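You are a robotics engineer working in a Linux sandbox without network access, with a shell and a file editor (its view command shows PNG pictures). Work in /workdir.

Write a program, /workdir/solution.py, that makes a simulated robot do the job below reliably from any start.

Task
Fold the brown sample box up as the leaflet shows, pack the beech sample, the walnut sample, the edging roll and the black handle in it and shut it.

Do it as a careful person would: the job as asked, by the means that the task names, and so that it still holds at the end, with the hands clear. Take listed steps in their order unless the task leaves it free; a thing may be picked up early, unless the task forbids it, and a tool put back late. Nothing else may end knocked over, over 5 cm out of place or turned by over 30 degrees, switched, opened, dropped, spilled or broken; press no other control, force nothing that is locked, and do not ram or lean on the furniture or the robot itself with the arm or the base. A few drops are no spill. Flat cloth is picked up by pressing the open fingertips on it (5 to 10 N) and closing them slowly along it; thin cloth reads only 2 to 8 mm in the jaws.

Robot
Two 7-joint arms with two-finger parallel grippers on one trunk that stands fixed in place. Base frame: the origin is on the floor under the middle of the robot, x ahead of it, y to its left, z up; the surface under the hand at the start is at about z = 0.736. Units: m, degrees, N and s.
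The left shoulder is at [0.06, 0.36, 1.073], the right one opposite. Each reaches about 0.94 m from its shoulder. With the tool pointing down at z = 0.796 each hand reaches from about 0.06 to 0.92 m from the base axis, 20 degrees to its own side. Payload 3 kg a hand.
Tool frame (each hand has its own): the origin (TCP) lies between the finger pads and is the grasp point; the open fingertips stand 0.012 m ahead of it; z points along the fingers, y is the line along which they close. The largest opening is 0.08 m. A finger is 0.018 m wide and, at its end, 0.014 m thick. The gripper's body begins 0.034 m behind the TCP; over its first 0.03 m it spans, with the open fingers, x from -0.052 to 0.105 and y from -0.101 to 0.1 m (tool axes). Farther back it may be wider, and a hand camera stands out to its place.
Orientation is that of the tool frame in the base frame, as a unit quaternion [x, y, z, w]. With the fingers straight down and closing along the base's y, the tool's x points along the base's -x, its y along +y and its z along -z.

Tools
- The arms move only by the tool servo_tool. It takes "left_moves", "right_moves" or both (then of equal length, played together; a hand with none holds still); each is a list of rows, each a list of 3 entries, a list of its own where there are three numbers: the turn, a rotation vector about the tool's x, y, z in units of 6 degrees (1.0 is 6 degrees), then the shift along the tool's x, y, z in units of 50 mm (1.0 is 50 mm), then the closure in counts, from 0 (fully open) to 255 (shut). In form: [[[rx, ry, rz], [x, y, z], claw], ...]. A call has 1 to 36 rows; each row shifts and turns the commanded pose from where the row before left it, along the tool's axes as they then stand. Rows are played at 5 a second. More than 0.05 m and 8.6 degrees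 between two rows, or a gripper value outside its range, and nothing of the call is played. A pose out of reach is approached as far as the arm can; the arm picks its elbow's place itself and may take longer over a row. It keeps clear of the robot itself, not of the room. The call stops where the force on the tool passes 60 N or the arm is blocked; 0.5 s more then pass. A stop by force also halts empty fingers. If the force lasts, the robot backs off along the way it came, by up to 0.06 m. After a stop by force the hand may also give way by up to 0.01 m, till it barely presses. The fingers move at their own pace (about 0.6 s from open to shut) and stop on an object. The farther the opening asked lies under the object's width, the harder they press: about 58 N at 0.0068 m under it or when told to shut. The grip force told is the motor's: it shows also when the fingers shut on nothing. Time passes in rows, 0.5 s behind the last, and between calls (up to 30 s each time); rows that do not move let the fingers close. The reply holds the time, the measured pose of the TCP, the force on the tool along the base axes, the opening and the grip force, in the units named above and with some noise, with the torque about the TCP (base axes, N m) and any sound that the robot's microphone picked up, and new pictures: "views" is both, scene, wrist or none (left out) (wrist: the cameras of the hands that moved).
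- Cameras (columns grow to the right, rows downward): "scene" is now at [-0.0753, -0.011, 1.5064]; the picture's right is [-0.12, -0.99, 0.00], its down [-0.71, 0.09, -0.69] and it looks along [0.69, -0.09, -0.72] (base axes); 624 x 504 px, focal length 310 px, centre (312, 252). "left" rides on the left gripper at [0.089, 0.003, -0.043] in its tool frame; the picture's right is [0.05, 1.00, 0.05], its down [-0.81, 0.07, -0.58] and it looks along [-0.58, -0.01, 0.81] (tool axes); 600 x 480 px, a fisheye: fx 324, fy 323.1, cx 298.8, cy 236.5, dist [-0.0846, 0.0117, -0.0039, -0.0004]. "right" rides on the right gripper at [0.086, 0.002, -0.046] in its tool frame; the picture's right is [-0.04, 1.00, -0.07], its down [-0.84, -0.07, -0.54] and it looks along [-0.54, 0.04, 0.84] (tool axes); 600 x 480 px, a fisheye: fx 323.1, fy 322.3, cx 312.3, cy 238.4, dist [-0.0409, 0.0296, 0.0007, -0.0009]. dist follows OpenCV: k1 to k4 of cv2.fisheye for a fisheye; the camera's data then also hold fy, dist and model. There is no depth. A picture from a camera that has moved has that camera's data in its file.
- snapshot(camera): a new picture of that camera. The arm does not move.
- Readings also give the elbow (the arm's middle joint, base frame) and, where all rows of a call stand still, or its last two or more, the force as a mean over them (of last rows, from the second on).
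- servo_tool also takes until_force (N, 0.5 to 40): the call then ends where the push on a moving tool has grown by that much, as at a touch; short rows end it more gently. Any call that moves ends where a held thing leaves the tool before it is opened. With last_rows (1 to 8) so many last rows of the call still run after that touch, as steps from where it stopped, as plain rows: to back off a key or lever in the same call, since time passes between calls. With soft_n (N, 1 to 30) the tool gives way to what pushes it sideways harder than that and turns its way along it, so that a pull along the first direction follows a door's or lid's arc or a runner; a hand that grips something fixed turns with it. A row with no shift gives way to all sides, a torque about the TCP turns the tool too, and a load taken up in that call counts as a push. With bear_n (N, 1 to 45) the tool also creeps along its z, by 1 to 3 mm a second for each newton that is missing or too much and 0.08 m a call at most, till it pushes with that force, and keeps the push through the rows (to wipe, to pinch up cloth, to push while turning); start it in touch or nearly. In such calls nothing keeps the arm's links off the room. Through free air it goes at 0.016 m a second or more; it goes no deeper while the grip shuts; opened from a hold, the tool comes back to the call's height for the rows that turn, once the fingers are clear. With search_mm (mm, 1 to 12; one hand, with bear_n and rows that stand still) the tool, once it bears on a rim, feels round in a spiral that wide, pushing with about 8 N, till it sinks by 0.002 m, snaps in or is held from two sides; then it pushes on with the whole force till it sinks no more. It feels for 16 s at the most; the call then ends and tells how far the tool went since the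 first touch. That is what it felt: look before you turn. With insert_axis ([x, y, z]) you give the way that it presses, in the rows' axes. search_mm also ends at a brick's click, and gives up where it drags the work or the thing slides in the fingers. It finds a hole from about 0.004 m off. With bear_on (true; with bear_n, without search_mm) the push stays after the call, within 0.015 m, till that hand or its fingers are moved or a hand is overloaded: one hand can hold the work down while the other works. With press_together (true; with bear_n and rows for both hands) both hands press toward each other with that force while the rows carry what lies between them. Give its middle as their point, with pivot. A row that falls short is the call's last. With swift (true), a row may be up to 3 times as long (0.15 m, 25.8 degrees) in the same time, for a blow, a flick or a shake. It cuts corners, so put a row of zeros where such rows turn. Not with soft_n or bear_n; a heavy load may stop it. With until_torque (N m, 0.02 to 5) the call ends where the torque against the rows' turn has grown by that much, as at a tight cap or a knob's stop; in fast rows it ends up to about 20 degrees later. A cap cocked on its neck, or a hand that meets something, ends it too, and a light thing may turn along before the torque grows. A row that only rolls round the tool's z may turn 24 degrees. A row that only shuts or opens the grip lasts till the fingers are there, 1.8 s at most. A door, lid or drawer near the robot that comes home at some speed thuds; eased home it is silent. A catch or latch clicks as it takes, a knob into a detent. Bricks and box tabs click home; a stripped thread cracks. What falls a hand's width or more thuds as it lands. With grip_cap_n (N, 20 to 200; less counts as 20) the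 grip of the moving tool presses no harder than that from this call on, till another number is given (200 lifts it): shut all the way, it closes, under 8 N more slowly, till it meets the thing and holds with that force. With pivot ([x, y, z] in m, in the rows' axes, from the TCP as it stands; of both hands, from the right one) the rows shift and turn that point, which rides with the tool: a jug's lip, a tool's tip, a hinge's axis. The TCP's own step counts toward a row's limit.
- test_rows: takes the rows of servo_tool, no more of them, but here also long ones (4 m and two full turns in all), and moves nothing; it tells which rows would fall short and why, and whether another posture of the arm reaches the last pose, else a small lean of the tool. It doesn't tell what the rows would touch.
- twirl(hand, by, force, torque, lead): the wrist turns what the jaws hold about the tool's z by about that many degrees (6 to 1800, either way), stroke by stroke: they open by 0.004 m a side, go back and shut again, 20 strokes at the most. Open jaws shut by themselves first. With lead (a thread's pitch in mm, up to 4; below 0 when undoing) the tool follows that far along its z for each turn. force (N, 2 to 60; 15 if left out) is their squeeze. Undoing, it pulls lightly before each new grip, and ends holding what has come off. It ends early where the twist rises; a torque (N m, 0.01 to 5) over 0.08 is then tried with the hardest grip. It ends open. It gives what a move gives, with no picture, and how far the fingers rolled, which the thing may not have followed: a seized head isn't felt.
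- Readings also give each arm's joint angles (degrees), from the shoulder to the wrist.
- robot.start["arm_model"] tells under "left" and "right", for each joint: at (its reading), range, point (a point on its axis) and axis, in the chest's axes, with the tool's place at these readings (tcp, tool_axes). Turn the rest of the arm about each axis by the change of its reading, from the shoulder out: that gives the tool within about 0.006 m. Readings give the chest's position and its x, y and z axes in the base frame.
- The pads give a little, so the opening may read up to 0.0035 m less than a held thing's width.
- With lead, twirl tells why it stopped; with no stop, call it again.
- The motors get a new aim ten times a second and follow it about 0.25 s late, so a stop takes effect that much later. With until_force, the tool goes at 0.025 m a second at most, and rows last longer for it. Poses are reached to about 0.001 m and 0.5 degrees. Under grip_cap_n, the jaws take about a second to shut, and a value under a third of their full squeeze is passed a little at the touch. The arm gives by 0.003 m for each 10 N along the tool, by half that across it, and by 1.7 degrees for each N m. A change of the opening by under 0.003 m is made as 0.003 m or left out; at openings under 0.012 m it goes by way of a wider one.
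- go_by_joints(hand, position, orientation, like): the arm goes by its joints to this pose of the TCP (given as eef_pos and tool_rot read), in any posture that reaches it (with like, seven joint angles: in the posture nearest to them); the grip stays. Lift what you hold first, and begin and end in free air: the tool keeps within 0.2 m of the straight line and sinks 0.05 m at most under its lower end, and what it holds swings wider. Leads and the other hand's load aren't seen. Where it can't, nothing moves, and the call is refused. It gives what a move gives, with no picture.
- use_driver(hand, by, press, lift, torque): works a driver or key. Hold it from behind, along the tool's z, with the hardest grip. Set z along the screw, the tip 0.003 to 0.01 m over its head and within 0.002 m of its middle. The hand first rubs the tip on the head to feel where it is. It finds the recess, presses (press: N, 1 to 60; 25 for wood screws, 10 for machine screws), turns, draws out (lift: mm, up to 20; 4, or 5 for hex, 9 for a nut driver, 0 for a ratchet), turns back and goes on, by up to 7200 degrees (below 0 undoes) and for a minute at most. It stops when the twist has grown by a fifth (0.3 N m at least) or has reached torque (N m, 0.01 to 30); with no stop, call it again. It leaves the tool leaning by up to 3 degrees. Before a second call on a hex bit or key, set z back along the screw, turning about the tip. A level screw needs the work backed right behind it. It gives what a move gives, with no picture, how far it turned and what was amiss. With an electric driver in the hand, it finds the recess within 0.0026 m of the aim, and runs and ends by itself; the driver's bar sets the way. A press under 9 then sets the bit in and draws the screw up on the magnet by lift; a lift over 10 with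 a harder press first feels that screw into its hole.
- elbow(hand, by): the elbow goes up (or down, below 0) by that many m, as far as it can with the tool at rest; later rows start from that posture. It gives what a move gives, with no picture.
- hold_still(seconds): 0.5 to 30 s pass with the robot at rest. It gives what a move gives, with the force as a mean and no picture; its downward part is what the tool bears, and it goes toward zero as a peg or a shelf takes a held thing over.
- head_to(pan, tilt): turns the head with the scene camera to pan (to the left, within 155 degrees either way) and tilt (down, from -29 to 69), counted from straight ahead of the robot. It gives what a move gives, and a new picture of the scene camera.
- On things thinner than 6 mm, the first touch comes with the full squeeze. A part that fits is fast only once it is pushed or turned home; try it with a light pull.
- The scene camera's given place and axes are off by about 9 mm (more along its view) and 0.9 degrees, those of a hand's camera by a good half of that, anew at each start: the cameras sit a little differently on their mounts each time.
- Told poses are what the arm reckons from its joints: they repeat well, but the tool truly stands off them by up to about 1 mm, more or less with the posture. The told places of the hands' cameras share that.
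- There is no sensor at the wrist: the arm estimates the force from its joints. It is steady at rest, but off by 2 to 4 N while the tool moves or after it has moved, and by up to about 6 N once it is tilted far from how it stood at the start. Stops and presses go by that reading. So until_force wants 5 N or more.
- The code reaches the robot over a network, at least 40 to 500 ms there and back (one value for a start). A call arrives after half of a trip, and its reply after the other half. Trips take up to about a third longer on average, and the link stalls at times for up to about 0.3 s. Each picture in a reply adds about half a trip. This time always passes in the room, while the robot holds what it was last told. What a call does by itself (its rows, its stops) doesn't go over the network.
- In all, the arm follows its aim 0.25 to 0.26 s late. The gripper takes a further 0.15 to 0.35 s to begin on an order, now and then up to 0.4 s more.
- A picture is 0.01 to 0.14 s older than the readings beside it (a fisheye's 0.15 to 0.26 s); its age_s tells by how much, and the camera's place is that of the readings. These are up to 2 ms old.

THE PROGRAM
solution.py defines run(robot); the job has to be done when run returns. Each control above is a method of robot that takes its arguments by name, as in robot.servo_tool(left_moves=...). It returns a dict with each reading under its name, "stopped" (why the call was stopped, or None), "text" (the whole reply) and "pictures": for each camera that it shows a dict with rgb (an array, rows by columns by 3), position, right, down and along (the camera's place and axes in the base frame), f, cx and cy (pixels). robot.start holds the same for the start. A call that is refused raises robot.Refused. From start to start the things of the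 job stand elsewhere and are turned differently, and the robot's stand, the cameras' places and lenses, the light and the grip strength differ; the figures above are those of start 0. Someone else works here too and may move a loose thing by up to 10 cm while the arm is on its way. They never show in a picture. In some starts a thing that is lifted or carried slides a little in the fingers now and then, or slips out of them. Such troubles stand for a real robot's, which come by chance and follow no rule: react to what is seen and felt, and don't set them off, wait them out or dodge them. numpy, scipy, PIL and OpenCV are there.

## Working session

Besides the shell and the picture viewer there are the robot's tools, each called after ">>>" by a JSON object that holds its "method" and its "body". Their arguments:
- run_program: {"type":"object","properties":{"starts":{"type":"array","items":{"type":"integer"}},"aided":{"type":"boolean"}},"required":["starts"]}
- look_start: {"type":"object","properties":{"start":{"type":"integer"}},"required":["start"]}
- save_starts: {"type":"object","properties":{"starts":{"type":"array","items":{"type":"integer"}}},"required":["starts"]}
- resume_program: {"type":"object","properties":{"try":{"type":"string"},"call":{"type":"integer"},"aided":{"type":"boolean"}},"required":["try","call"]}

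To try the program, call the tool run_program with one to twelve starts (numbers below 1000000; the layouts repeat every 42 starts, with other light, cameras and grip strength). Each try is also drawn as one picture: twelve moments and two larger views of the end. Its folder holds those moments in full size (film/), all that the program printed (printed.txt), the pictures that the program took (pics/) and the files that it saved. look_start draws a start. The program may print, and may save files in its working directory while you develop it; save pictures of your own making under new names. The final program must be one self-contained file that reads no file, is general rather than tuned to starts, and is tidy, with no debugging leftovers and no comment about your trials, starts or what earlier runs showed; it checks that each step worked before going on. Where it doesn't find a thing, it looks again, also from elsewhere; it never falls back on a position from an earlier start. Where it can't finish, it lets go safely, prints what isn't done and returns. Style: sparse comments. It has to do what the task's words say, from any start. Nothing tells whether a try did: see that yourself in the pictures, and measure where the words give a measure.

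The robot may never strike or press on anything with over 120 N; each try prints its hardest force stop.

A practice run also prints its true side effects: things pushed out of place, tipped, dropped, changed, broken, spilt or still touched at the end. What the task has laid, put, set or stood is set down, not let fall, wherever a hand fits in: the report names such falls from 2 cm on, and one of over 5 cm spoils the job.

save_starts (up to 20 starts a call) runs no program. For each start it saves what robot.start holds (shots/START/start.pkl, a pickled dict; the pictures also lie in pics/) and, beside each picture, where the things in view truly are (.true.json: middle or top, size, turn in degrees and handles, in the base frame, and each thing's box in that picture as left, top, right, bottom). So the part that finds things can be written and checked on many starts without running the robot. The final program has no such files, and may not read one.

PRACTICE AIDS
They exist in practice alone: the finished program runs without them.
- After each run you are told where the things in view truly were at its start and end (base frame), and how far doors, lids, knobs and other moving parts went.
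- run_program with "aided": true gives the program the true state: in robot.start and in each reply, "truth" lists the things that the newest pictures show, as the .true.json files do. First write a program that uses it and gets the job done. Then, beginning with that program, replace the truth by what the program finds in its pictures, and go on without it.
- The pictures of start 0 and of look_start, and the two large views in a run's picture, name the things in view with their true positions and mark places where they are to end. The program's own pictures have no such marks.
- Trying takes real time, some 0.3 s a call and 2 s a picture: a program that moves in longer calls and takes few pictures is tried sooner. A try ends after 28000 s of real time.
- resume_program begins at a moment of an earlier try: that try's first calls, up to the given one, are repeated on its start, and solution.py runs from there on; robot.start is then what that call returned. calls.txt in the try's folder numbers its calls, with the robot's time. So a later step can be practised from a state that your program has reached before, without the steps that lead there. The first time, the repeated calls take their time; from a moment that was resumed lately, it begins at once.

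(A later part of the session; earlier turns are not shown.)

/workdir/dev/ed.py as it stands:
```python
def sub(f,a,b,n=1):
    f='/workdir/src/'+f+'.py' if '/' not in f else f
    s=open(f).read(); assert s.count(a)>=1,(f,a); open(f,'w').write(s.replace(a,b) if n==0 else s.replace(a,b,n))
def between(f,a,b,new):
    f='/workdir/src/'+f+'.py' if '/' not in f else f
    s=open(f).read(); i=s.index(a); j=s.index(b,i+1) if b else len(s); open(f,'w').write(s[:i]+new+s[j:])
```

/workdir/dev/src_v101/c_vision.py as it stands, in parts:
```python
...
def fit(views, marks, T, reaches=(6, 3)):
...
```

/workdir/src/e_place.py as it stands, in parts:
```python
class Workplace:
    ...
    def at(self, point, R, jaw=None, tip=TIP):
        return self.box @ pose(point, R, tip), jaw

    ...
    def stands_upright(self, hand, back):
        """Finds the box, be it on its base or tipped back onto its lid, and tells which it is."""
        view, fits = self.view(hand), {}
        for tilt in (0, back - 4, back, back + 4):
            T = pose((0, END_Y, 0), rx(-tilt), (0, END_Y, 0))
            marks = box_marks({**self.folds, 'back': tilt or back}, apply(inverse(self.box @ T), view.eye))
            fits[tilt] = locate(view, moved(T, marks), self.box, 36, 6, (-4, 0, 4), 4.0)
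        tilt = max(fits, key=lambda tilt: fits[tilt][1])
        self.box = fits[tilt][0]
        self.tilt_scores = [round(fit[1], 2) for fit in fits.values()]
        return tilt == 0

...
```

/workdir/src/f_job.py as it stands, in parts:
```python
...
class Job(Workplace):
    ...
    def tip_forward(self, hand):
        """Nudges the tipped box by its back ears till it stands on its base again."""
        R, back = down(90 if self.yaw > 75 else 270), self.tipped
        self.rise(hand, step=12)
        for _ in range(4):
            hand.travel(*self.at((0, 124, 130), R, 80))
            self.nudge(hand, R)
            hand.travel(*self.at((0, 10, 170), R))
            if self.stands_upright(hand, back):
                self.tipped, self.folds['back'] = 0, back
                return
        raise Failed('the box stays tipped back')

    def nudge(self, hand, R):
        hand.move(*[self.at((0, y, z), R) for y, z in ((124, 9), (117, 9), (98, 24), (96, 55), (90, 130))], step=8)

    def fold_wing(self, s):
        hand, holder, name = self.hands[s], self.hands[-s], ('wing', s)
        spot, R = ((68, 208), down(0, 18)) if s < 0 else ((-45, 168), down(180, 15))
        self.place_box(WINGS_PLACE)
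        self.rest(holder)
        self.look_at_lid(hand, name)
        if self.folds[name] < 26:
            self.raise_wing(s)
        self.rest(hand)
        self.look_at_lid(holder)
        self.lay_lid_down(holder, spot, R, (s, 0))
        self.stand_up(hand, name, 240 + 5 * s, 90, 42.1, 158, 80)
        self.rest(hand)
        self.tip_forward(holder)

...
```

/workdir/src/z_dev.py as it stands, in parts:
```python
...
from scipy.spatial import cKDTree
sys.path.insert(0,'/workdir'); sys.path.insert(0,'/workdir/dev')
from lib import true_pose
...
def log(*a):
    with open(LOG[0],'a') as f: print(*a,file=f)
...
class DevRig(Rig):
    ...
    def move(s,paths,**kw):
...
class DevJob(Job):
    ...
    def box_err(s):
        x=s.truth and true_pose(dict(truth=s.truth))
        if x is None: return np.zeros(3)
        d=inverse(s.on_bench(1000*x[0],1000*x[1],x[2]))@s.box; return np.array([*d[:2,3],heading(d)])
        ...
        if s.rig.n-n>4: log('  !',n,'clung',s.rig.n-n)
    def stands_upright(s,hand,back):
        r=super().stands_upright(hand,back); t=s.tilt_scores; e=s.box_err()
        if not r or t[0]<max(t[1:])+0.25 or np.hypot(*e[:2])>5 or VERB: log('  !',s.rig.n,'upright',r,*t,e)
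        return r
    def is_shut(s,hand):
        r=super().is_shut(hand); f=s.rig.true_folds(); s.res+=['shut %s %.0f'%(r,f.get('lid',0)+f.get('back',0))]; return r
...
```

>>> {"method": "run_program", "body": {"starts": [1006,320,321,322], "aided": true}}

```text
start 1006: the program ran to its end; ended at 929 s after 504 calls; force stops 0; side effects: none; picture: runs/103_start1006/film.png
truly, at the start (base frame, m): brown sample box middle [0.54, -0.037, 0.733], turned 81.0 degrees; beech sample middle [0.827, -0.225, 0.74], turned 172.0 degrees; brown sample box inside top [0.538, -0.037, 0.735], turned 81.0 degrees; walnut sample middle [0.571, -0.335, 0.74], turned -32.0 degrees; edging roll middle [0.662, -0.399, 0.741], turned -72.0 degrees; black handle middle [0.83, -0.351, 0.738], turned -22.0 degrees; brown sample box right side middle [0.556, 0.073, 0.733], turned to 0.0 degrees (shut 90.0, open 0.0); brown sample box right back ear middle [0.452, 0.088, 0.733], turned to 0.0 degrees (shut 90.0, open 0.0); brown sample box right front ear middle [0.663, 0.057, 0.733], turned to -0.0 degrees (shut 90.0, open 0.0); brown sample box back wall middle [0.435, -0.021, 0.733], turned to -0.0 degrees (shut 90.0, open 0.0); brown sample box front wall middle [0.645, -0.053, 0.733], turned to -0.0 degrees (shut 90.0, open 0.0); brown sample box wall top middle [0.673, -0.057, 0.733], turned to -0.0 degrees (shut 90.0, open 0.0); brown sample box inner wall middle [0.7, -0.061, 0.733], turned to -0.0 degrees (shut 90.0, open 0.0); brown sample box left side middle [0.523, -0.147, 0.733], turned to 0.0 degrees (shut 90.0, open 0.0); brown sample box right lid wing middle [0.347, 0.094, 0.733], turned to 0.0 degrees (shut 90.0, open 0.0); brown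 sample box left back ear middle [0.419, -0.131, 0.733], turned to 0.0 degrees (shut 90.0, open 0.0)
truly, at the end (base frame, m): brown sample box middle [0.55, 0.068, 0.733], turned 11.0 degrees; beech sample middle [0.827, -0.225, 0.74], turned 172.0 degrees; brown sample box inside top [0.55, 0.069, 0.735], turned 11.0 degrees; walnut sample middle [0.571, -0.335, 0.74], turned -32.0 degrees; edging roll middle [0.662, -0.399, 0.741], turned -72.0 degrees; black handle middle [0.83, -0.351, 0.738], turned -22.0 degrees; brown sample box wall top middle [0.565, -0.009, 0.783], turned to 90.3 degrees (shut 90.0, open 0.0); brown sample box inner wall middle [0.564, -0.006, 0.758], turned to 88.9 degrees (shut 90.0, open 0.0); brown sample box left side middle [0.466, 0.051, 0.758], turned to 91.2 degrees (shut 90.0, open 0.0); brown sample box right side middle [0.635, 0.084, 0.758], turned to 91.5 degrees (shut 90.0, open 0.0); brown sample box front wall middle [0.566, -0.013, 0.758], turned to 89.4 degrees (shut 90.0, open 0.0); brown sample box left back ear middle [0.478, 0.133, 0.757], turned to 90.9 degrees (shut 90.0, open 0.0); brown sample box right back ear middle [0.593, 0.155, 0.757], turned to 91.1 degrees (shut 90.0, open 0.0); brown sample box back wall middle [0.531, 0.168, 0.747], turned to 33.1 degrees (shut 90.0, open 0.0); brown sample box lid middle [0.515, 0.251, 0.802], turned to 0.0 degrees (shut 90.0, open 0.0); brown sample box left lid wing middle [0.436, 0.228, 0.82], turned to 91.6 degrees (shut 90.0, open 0.0)
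truly, parts that move: brown sample box right side turns from 90 (shut) to 0 (open) degrees: 0 at the start, 0 to 151.4 on the way, 91.5 at the end; brown sample box right back ear turns from 90 (shut) to 0 (open) degrees: 0 at the start, -46.9 to 155.5 on the way, 91.1 at the end; brown sample box right front ear turns from 90 (shut) to 0 (open) degrees: -0 at the start, -47 to 148.5 on the way, 89.6 at the end; brown sample box back wall turns from 90 (shut) to 0 (open) degrees: -0 at the start, -1.3 to 43.9 on the way, 33.1 at the end; brown sample box front wall turns from 90 (shut) to 0 (open) degrees: -0 at the start, -0 to 90.9 on the way, 89.4 at the end; brown sample box wall top turns from 90 (shut) to 0 (open) degrees: -0 at the start, -0 to 98 on the way, 90.3 at the end; brown sample box inner wall turns from 90 (shut) to 0 (open) degrees: -0 at the start, -0 to 109.7 on the way, 88.9 at the end; brown sample box left side turns from 90 (shut) to 0 (open) degrees: 0 at the start, 0 to 155.2 on the way, 91.2 at the end

start 320: the program ran to its end; ended at 1194 s after 583 calls; force stops 0; side effects: none; picture: runs/103_start320/film.png
truly, at the start (base frame, m): brown sample box middle [0.478, 0.223, 0.746], turned -13.0 degrees; beech sample middle [0.766, -0.003, 0.753], turned 34.0 degrees; brown sample box inside top [0.478, 0.224, 0.748], turned -13.0 degrees; walnut sample middle [0.632, -0.061, 0.753], turned -143.0 degrees; edging roll middle [0.761, -0.104, 0.755], turned -14.0 degrees; black handle middle [0.633, -0.177, 0.751], turned 78.0 degrees; brown sample box inner wall middle [0.441, 0.065, 0.746], turned to 0.0 degrees (shut 90.0, open 0.0); brown sample box right back ear middle [0.61, 0.3, 0.746], turned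 to 0.0 degrees (shut 90.0, open 0.0); brown sample box right lid wing middle [0.625, 0.404, 0.746], turned to 0.0 degrees (shut 90.0, open 0.0); brown sample box wall top middle [0.447, 0.092, 0.746], turned to -0.0 degrees (shut 90.0, open 0.0); brown sample box right front ear middle [0.561, 0.092, 0.746], turned to -0.0 degrees (shut 90.0, open 0.0); brown sample box back wall middle [0.502, 0.326, 0.746], turned to -0.0 degrees (shut 90.0, open 0.0); brown sample box lid middle [0.526, 0.424, 0.746], turned to 0.0 degrees (shut 90.0, open 0.0); brown sample box front wall middle [0.453, 0.119, 0.746], turned to -0.0 degrees (shut 90.0, open 0.0); brown sample box right side middle [0.586, 0.197, 0.746], turned to 0.0 degrees (shut 90.0, open 0.0); aerial coupler middle [0.484, -0.431, 0.764], turned -92.0 degrees
truly, at the end (base frame, m): brown sample box middle [0.549, 0.068, 0.746], turned 10.0 degrees; beech sample middle [0.78, -0.186, 0.753], turned -1.0 degrees; brown sample box inside top [0.548, 0.07, 0.748], turned 10.0 degrees; walnut sample middle [0.68, -0.126, 0.753], turned -135.0 degrees; edging roll middle [0.761, -0.104, 0.755], turned -14.0 degrees; black handle middle [0.633, -0.177, 0.751], turned 78.0 degrees; brown sample box wall top middle [0.563, -0.009, 0.796], turned to 90.4 degrees (shut 90.0, open 0.0); brown sample box inner wall middle [0.562, -0.005, 0.771], turned to 88.8 degrees (shut 90.0, open 0.0); brown sample box left side middle [0.464, 0.053, 0.771], turned to 91.1 degrees (shut 90.0, open 0.0); brown sample box right side middle [0.633, 0.084, 0.771], turned to 91.5 degrees (shut 90.0, open 0.0); brown sample box left back ear middle [0.477, 0.135, 0.77], turned to 90.1 degrees (shut 90.0, open 0.0); brown sample box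 right back ear middle [0.592, 0.155, 0.77], turned to 91.0 degrees (shut 90.0, open 0.0); brown sample box front wall middle [0.563, -0.012, 0.771], turned to 89.4 degrees (shut 90.0, open 0.0); brown sample box back wall middle [0.53, 0.169, 0.76], turned to 33.6 degrees (shut 90.0, open 0.0); brown sample box lid middle [0.515, 0.252, 0.816], turned to -0.2 degrees (shut 90.0, open 0.0); brown sample box left lid wing middle [0.436, 0.23, 0.833], turned to 91.6 degrees (shut 90.0, open 0.0)
truly, parts that move: brown sample box inner wall turns from 90 (shut) to 0 (open) degrees: 0 at the start, -1.5 to 103.5 on the way, 88.8 at the end; brown sample box right back ear turns from 90 (shut) to 0 (open) degrees: 0 at the start, -53.5 to 154.7 on the way, 91 at the end; brown sample box right lid wing turns from 90 (shut) to 0 (open) degrees: 0 at the start, 0 to 156.3 on the way, 92.7 at the end; brown sample box wall top turns from 90 (shut) to 0 (open) degrees: -0 at the start, -1.5 to 97.8 on the way, 90.4 at the end; brown sample box right front ear turns from 90 (shut) to 0 (open) degrees: -0 at the start, -53.5 to 148.7 on the way, 89.6 at the end; brown sample box back wall turns from 90 (shut) to 0 (open) degrees: -0 at the start, -1.3 to 45.4 on the way, 33.6 at the end; brown sample box lid turns from 90 (shut) to 0 (open) degrees: 0 at the start, -2.5 to 9.4 on the way, -0.2 at the end; brown sample box front wall turns from 90 (shut) to 0 (open) degrees: -0 at the start, -1.1 to 90.9 on the way, 89.4 at the end

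start 321: the program ran to its end; ended at 1010 s after 529 calls; force stops 0; side effects: none; picture: runs/103_start321/film.png
truly, at the start (base frame, m): brown sample box middle [0.626, -0.001, 0.734], turned 108.0 degrees; beech sample middle [0.608, -0.248, 0.742], turned -6.0 degrees; brown sample box inside top [0.625, -0.001, 0.736], turned 108.0 degrees; walnut sample middle [0.695, -0.217, 0.742], turned -144.0 degrees; edging roll middle [0.931, -0.292, 0.742], turned -111.0 degrees; black handle middle [0.781, -0.301, 0.739], turned 50.0 degrees; brown sample box right front ear middle [0.694, 0.138, 0.734], turned to -0.0 degrees (shut 90.0, open 0.0); brown sample box right side middle [0.592, 0.105, 0.734], turned to 0.0 degrees (shut 90.0, open 0.0); brown sample box front wall middle [0.727, 0.032, 0.734], turned to -0.0 degrees (shut 90.0, open 0.0); brown sample box wall top middle [0.754, 0.041, 0.734], turned to -0.0 degrees (shut 90.0, open 0.0); brown sample box inner wall middle [0.78, 0.049, 0.734], turned to 0.0 degrees (shut 90.0, open 0.0); brown sample box right back ear middle [0.491, 0.073, 0.734], turned to 0.0 degrees (shut 90.0, open 0.0); brown sample box back wall middle [0.525, -0.033, 0.734], turned to -0.0 degrees (shut 90.0, open 0.0); brown sample box left front ear middle [0.763, -0.073, 0.734], turned to -0.0 degrees (shut 90.0, open 0.0); brown sample box left side middle [0.66, -0.106, 0.734], turned to 0.0 degrees (shut 90.0, open 0.0); aerial coupler middle [0.574, -0.62, 0.751], turned -92.0 degrees
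truly, at the end (base frame, m): brown sample box middle [0.549, 0.071, 0.734], turned 11.0 degrees; beech sample middle [0.608, -0.248, 0.742], turned -6.0 degrees; brown sample box inside top [0.549, 0.072, 0.736], turned 11.0 degrees; walnut sample middle [0.695, -0.217, 0.742], turned -144.0 degrees; edging roll middle [0.779, -0.186, 0.742], turned 157.0 degrees; black handle middle [0.781, -0.301, 0.739], turned 50.0 degrees; brown sample box wall top middle [0.564, -0.006, 0.783], turned to 90.4 degrees (shut 90.0, open 0.0); brown sample box inner wall middle [0.563, -0.003, 0.759], turned to 88.8 degrees (shut 90.0, open 0.0); brown sample box left side middle [0.464, 0.054, 0.759], turned to 90.8 degrees (shut 90.0, open 0.0); brown sample box right side middle [0.633, 0.087, 0.759], turned to 91.5 degrees (shut 90.0, open 0.0); brown sample box left back ear middle [0.476, 0.137, 0.758], turned to 89.1 degrees (shut 90.0, open 0.0); brown sample box front wall middle [0.565, -0.01, 0.759], turned to 89.4 degrees (shut 90.0, open 0.0); brown sample box right back ear middle [0.591, 0.158, 0.758], turned to 91.0 degrees (shut 90.0, open 0.0); brown sample box back wall middle [0.529, 0.171, 0.747], turned to 32.1 degrees (shut 90.0, open 0.0); brown sample box lid middle [0.513, 0.256, 0.801], turned to -0.3 degrees (shut 90.0, open 0.0); brown sample box left lid wing middle [0.435, 0.233, 0.818], turned to 92.6 degrees (shut 90.0, open 0.0)
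truly, parts that move: brown sample box right front ear turns from 90 (shut) to 0 (open) degrees: -0 at the start, -54.6 to 146.1 on the way, 89.6 at the end; brown sample box right side turns from 90 (shut) to 0 (open) degrees: 0 at the start, 0 to 153.5 on the way, 91.5 at the end; brown sample box front wall turns from 90 (shut) to 0 (open) degrees: -0 at the start, -0 to 90.9 on the way, 89.4 at the end; brown sample box wall top turns from 90 (shut) to 0 (open) degrees: -0 at the start, -0 to 97.9 on the way, 90.4 at the end; brown sample box inner wall turns from 90 (shut) to 0 (open) degrees: 0 at the start, 0 to 109.5 on the way, 88.8 at the end; brown sample box right back ear turns from 90 (shut) to 0 (open) degrees: 0 at the start, -54.5 to 155.1 on the way, 91 at the end; brown sample box back wall turns from 90 (shut) to 0 (open) degrees: -0 at the start, -1.3 to 43.3 on the way, 32.1 at the end; brown sample box left front ear turns from 90 (shut) to 0 (open) degrees: -0 at the start, -55.4 to 148.1 on the way, 89.6 at the end

start 322: the program ran to its end; ended at 1113 s after 547 calls; force stops 0; side effects: none; picture: runs/103_start322/film.png
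truly, at the start (base frame, m): brown sample box middle [0.597, 0.133, 0.732], turned 136.0 degrees; beech sample middle [0.838, -0.144, 0.74], turned -122.0 degrees; brown sample box inside top [0.596, 0.132, 0.733], turned 136.0 degrees; walnut sample middle [0.715, -0.109, 0.74], turned 87.0 degrees; edging roll middle [0.673, -0.18, 0.74], turned -9.0 degrees; black handle middle [0.846, -0.243, 0.737], turned -112.0 degrees; brown sample box right side middle [0.517, 0.211, 0.732], turned to 0.0 degrees (shut 90.0, open 0.0); brown sample box right front ear middle [0.592, 0.288, 0.732], turned to -0.0 degrees (shut 90.0, open 0.0); brown sample box front wall middle [0.671, 0.21, 0.732], turned to -0.0 degrees (shut 90.0, open 0.0); brown sample box wall top middle [0.69, 0.23, 0.732], turned to -0.0 degrees (shut 90.0, open 0.0); brown sample box right back ear middle [0.444, 0.134, 0.732], turned to 0.0 degrees (shut 90.0, open 0.0); brown sample box inner wall middle [0.709, 0.25, 0.732], turned to 0.0 degrees (shut 90.0, open 0.0); brown sample box back wall middle [0.523, 0.057, 0.732], turned to -0.0 degrees (shut 90.0, open 0.0); brown sample box left side middle [0.677, 0.056, 0.732], turned to 0.0 degrees (shut 90.0, open 0.0); brown sample box left front ear middle [0.752, 0.134, 0.732], turned to -0.0 degrees (shut 90.0, open 0.0); brown sample box left lid wing middle [0.523, -0.088, 0.732], turned to 0.0 degrees (shut 90.0, open 0.0)
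truly, at the end (base frame, m): brown sample box middle [0.548, 0.068, 0.732], turned 10.0 degrees; beech sample middle [0.78, -0.17, 0.74], turned -90.0 degrees; brown sample box inside top [0.548, 0.07, 0.733], turned 10.0 degrees; walnut sample middle [0.715, -0.109, 0.74], turned 87.0 degrees; edging roll middle [0.673, -0.18, 0.74], turned -9.0 degrees; black handle middle [0.72, -0.224, 0.737], turned -90.0 degrees; brown sample box wall top middle [0.562, -0.009, 0.781], turned to 90.1 degrees (shut 90.0, open 0.0); brown sample box inner wall middle [0.561, -0.006, 0.757], turned to 89.1 degrees (shut 90.0, open 0.0); brown sample box left side middle [0.463, 0.053, 0.757], turned to 90.9 degrees (shut 90.0, open 0.0); brown sample box right side middle [0.633, 0.083, 0.757], turned to 91.3 degrees (shut 90.0, open 0.0); brown sample box left back ear middle [0.477, 0.134, 0.756], turned to 91.1 degrees (shut 90.0, open 0.0); brown sample box front wall middle [0.562, -0.013, 0.757], turned to 89.4 degrees (shut 90.0, open 0.0); brown sample box right back ear middle [0.592, 0.155, 0.756], turned to 89.5 degrees (shut 90.0, open 0.0); brown sample box back wall middle [0.53, 0.168, 0.746], turned to 33.6 degrees (shut 90.0, open 0.0); brown sample box lid middle [0.515, 0.251, 0.801], turned to 0.0 degrees (shut 90.0, open 0.0); brown sample box left lid wing middle [0.437, 0.229, 0.819], turned to 93.2 degrees (shut 90.0, open 0.0)
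truly, parts that move: brown sample box right side turns from 90 (shut) to 0 (open) degrees: 0 at the start, 0 to 153 on the way, 91.3 at the end; brown sample box right front ear turns from 90 (shut) to 0 (open) degrees: -0 at the start, -52.9 to 146.9 on the way, 89.6 at the end; brown sample box front wall turns from 90 (shut) to 0 (open) degrees: -0 at the start, -1.6 to 90.9 on the way, 89.4 at the end; brown sample box wall top turns from 90 (shut) to 0 (open) degrees: -0 at the start, -1.6 to 98.1 on the way, 90.1 at the end; brown sample box right back ear turns from 90 (shut) to 0 (open) degrees: 0 at the start, -52.9 to 153.4 on the way, 89.5 at the end; brown sample box inner wall turns from 90 (shut) to 0 (open) degrees: 0 at the start, -1.2 to 110.6 on the way, 89.1 at the end; brown sample box back wall turns from 90 (shut) to 0 (open) degrees: -0 at the start, -1.5 to 46.9 on the way, 33.6 at the end; brown sample box left side turns from 90 (shut) to 0 (open) degrees: 0 at the start, 0 to 155.5 on the way, 90.9 at the end
```

```bash
cd /workdir; dev/r 4
```

```text
== 103_start1006
8 the front wall c270 t492 lock 24 top=90.3 ff22.9 grips(7, 245)
  ! 370 upright False 0.21 0.66 0.45 0.38 [ -1.7 -17.4  -0.2]
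  ! 375 upright True 0.78 0.23 0.21 0.2 [-1.7 -0.6  0.2]
  ! 439 upright False 0.2 0.69 0.46 0.38 [ -0.4 -15.4  -0.3]
  ! 444 upright True 0.82 0.25 0.23 0.23 [-0.1  0.5 -0. ]
  ! 495 upright False 0.18 0.31 0.46 0.36 [ -0.3 -14.9   0.1]
  ! 500 upright True 0.77 0.29 0.25 0.25 [-0.1 -1.  -0. ]
== 103_start320
  ! 73 walnut sample not seen
  ! 73 see walnut sample err [-90.3 -19.2] 2
  ! 79 walnut sample not seen
  ! 79 see walnut sample err [-90.3 -19.2] 2
5 lding the ears c244 t487 ear++=86/92
8 the front wall c347 t690 lock 24 top=90.4 ff32.5 grips(6, 322)
  ! 400 look err [ 1.9 -3.1  0.7]
  ! 447 upright False 0.21 0.71 0.43 0.38 [  0.1 -18.4  -0.4]
  ! 453 upright True 0.78 0.22 0.23 0.22 [ 0.2 -1.4  0.2]
  ! 517 upright False 0.2 0.64 0.54 0.37 [  1.7 -17.1   0.4]
  ! 522 upright True 0.81 0.17 0.16 0.17 [ 0.9 -1.8 -0. ]
  ! 574 upright False 0.21 0.43 0.54 0.41 [ -1.1 -16.9   0.3]
  ! 579 upright True 0.84 0.27 0.28 0.23 [-0.5  0.3  0. ]
== 103_start321
8 the front wall c292 t553 lock 24 top=90.4 ff34.0 grips(7, 267)
  ! 394 upright False 0.19 0.66 0.48 0.44 [ -2.1 -16.6  -0.9]
  ! 399 upright True 0.85 0.25 0.27 0.24 [-0.8 -0.9  0. ]
  ! 462 upright False 0.22 0.78 0.62 0.47 [  0.2 -16.7  -0. ]
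  ! 467 upright True 0.87 0.23 0.27 0.29 [-0.4 -0.6  0. ]
  ! 520 upright False 0.24 0.46 0.64 0.49 [ -1.2 -14.7   0.1]
  ! 525 upright True 0.89 0.31 0.3 0.28 [-1.  -0.5 -0.1]
== 103_start322
8 the front wall c311 t619 lock 24 top=90.2 ff30.8 grips(7, 286)
  ! 413 upright False 0.2 0.72 0.49 0.39 [ -0.2 -17.8  -0.2]
  ! 418 upright True 0.74 0.2 0.21 0.23 [-0.4 -0.2  0.1]
  ! 482 upright False 0.22 0.74 0.6 0.46 [ -0.2 -15.8  -0.2]
  ! 487 upright True 0.8 0.19 0.19 0.21 [-0.3 -0.3  0.2]
  ! 538 upright False 0.2 0.36 0.49 0.43 [ -1.3 -11.4  -0.1]
  ! 543 upright True 0.85 0.3 0.31 0.28 [-0.3 -0.3  0.1]
```

```bash
cd /workdir; cat > /tmp/e.py <<'EOF'
import sys; sys.path.insert(0,'/workdir/dev')
from ed import *
f='f_job'
between(f,'    def nudge','    def fold_wing','')
sub(f,'''            self.nudge(hand, R)
''','''            hand.move(*[self.at((0, y, z), R) for y, z in ((124, 9), (117, 9), (98, 24), (96, 55), (90, 130))], step=8)
''')
sub('e_place','''        self.tilt_scores = [round(fit[1], 2) for fit in fits.values()]
''','')
sub('e_place','(0, back - 4, back, back + 4)','(0, back - 6, back - 3, back, back + 3)')
between('z_dev','    def stands_upright','    def is_shut(s','''    def stands_upright(s,hand,back):
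        r=super().stands_upright(hand,back); e=s.box_err()
        if not r or np.hypot(*e[:2])>5: log('  !',s.rig.n,'upright',r,e)
        return r
''')
EOF
python3 /tmp/e.py; sed -i 's#s/ back=3\[0-9\]\\/3\[0-9\]//g#s/ back=3[0-9]\\/3[0-9]//g; s/ flap=5[0-9]\\/[56][0-9]//; s/ lock 2[0-9] top=9[0-3].[0-9] ff[0-9.]+( grips\\([67], [0-9]+\\))?//#' dev/r; dev/r 1 | head -3; dev/build "RETRY=True"
```

```text
== 103_start322
  ! 413 upright False 0.2 0.72 0.49 0.39 [ -0.2 -17.8  -0.2]
  ! 418 upright True 0.74 0.2 0.21 0.23 [-0.4 -0.2  0.1]
```

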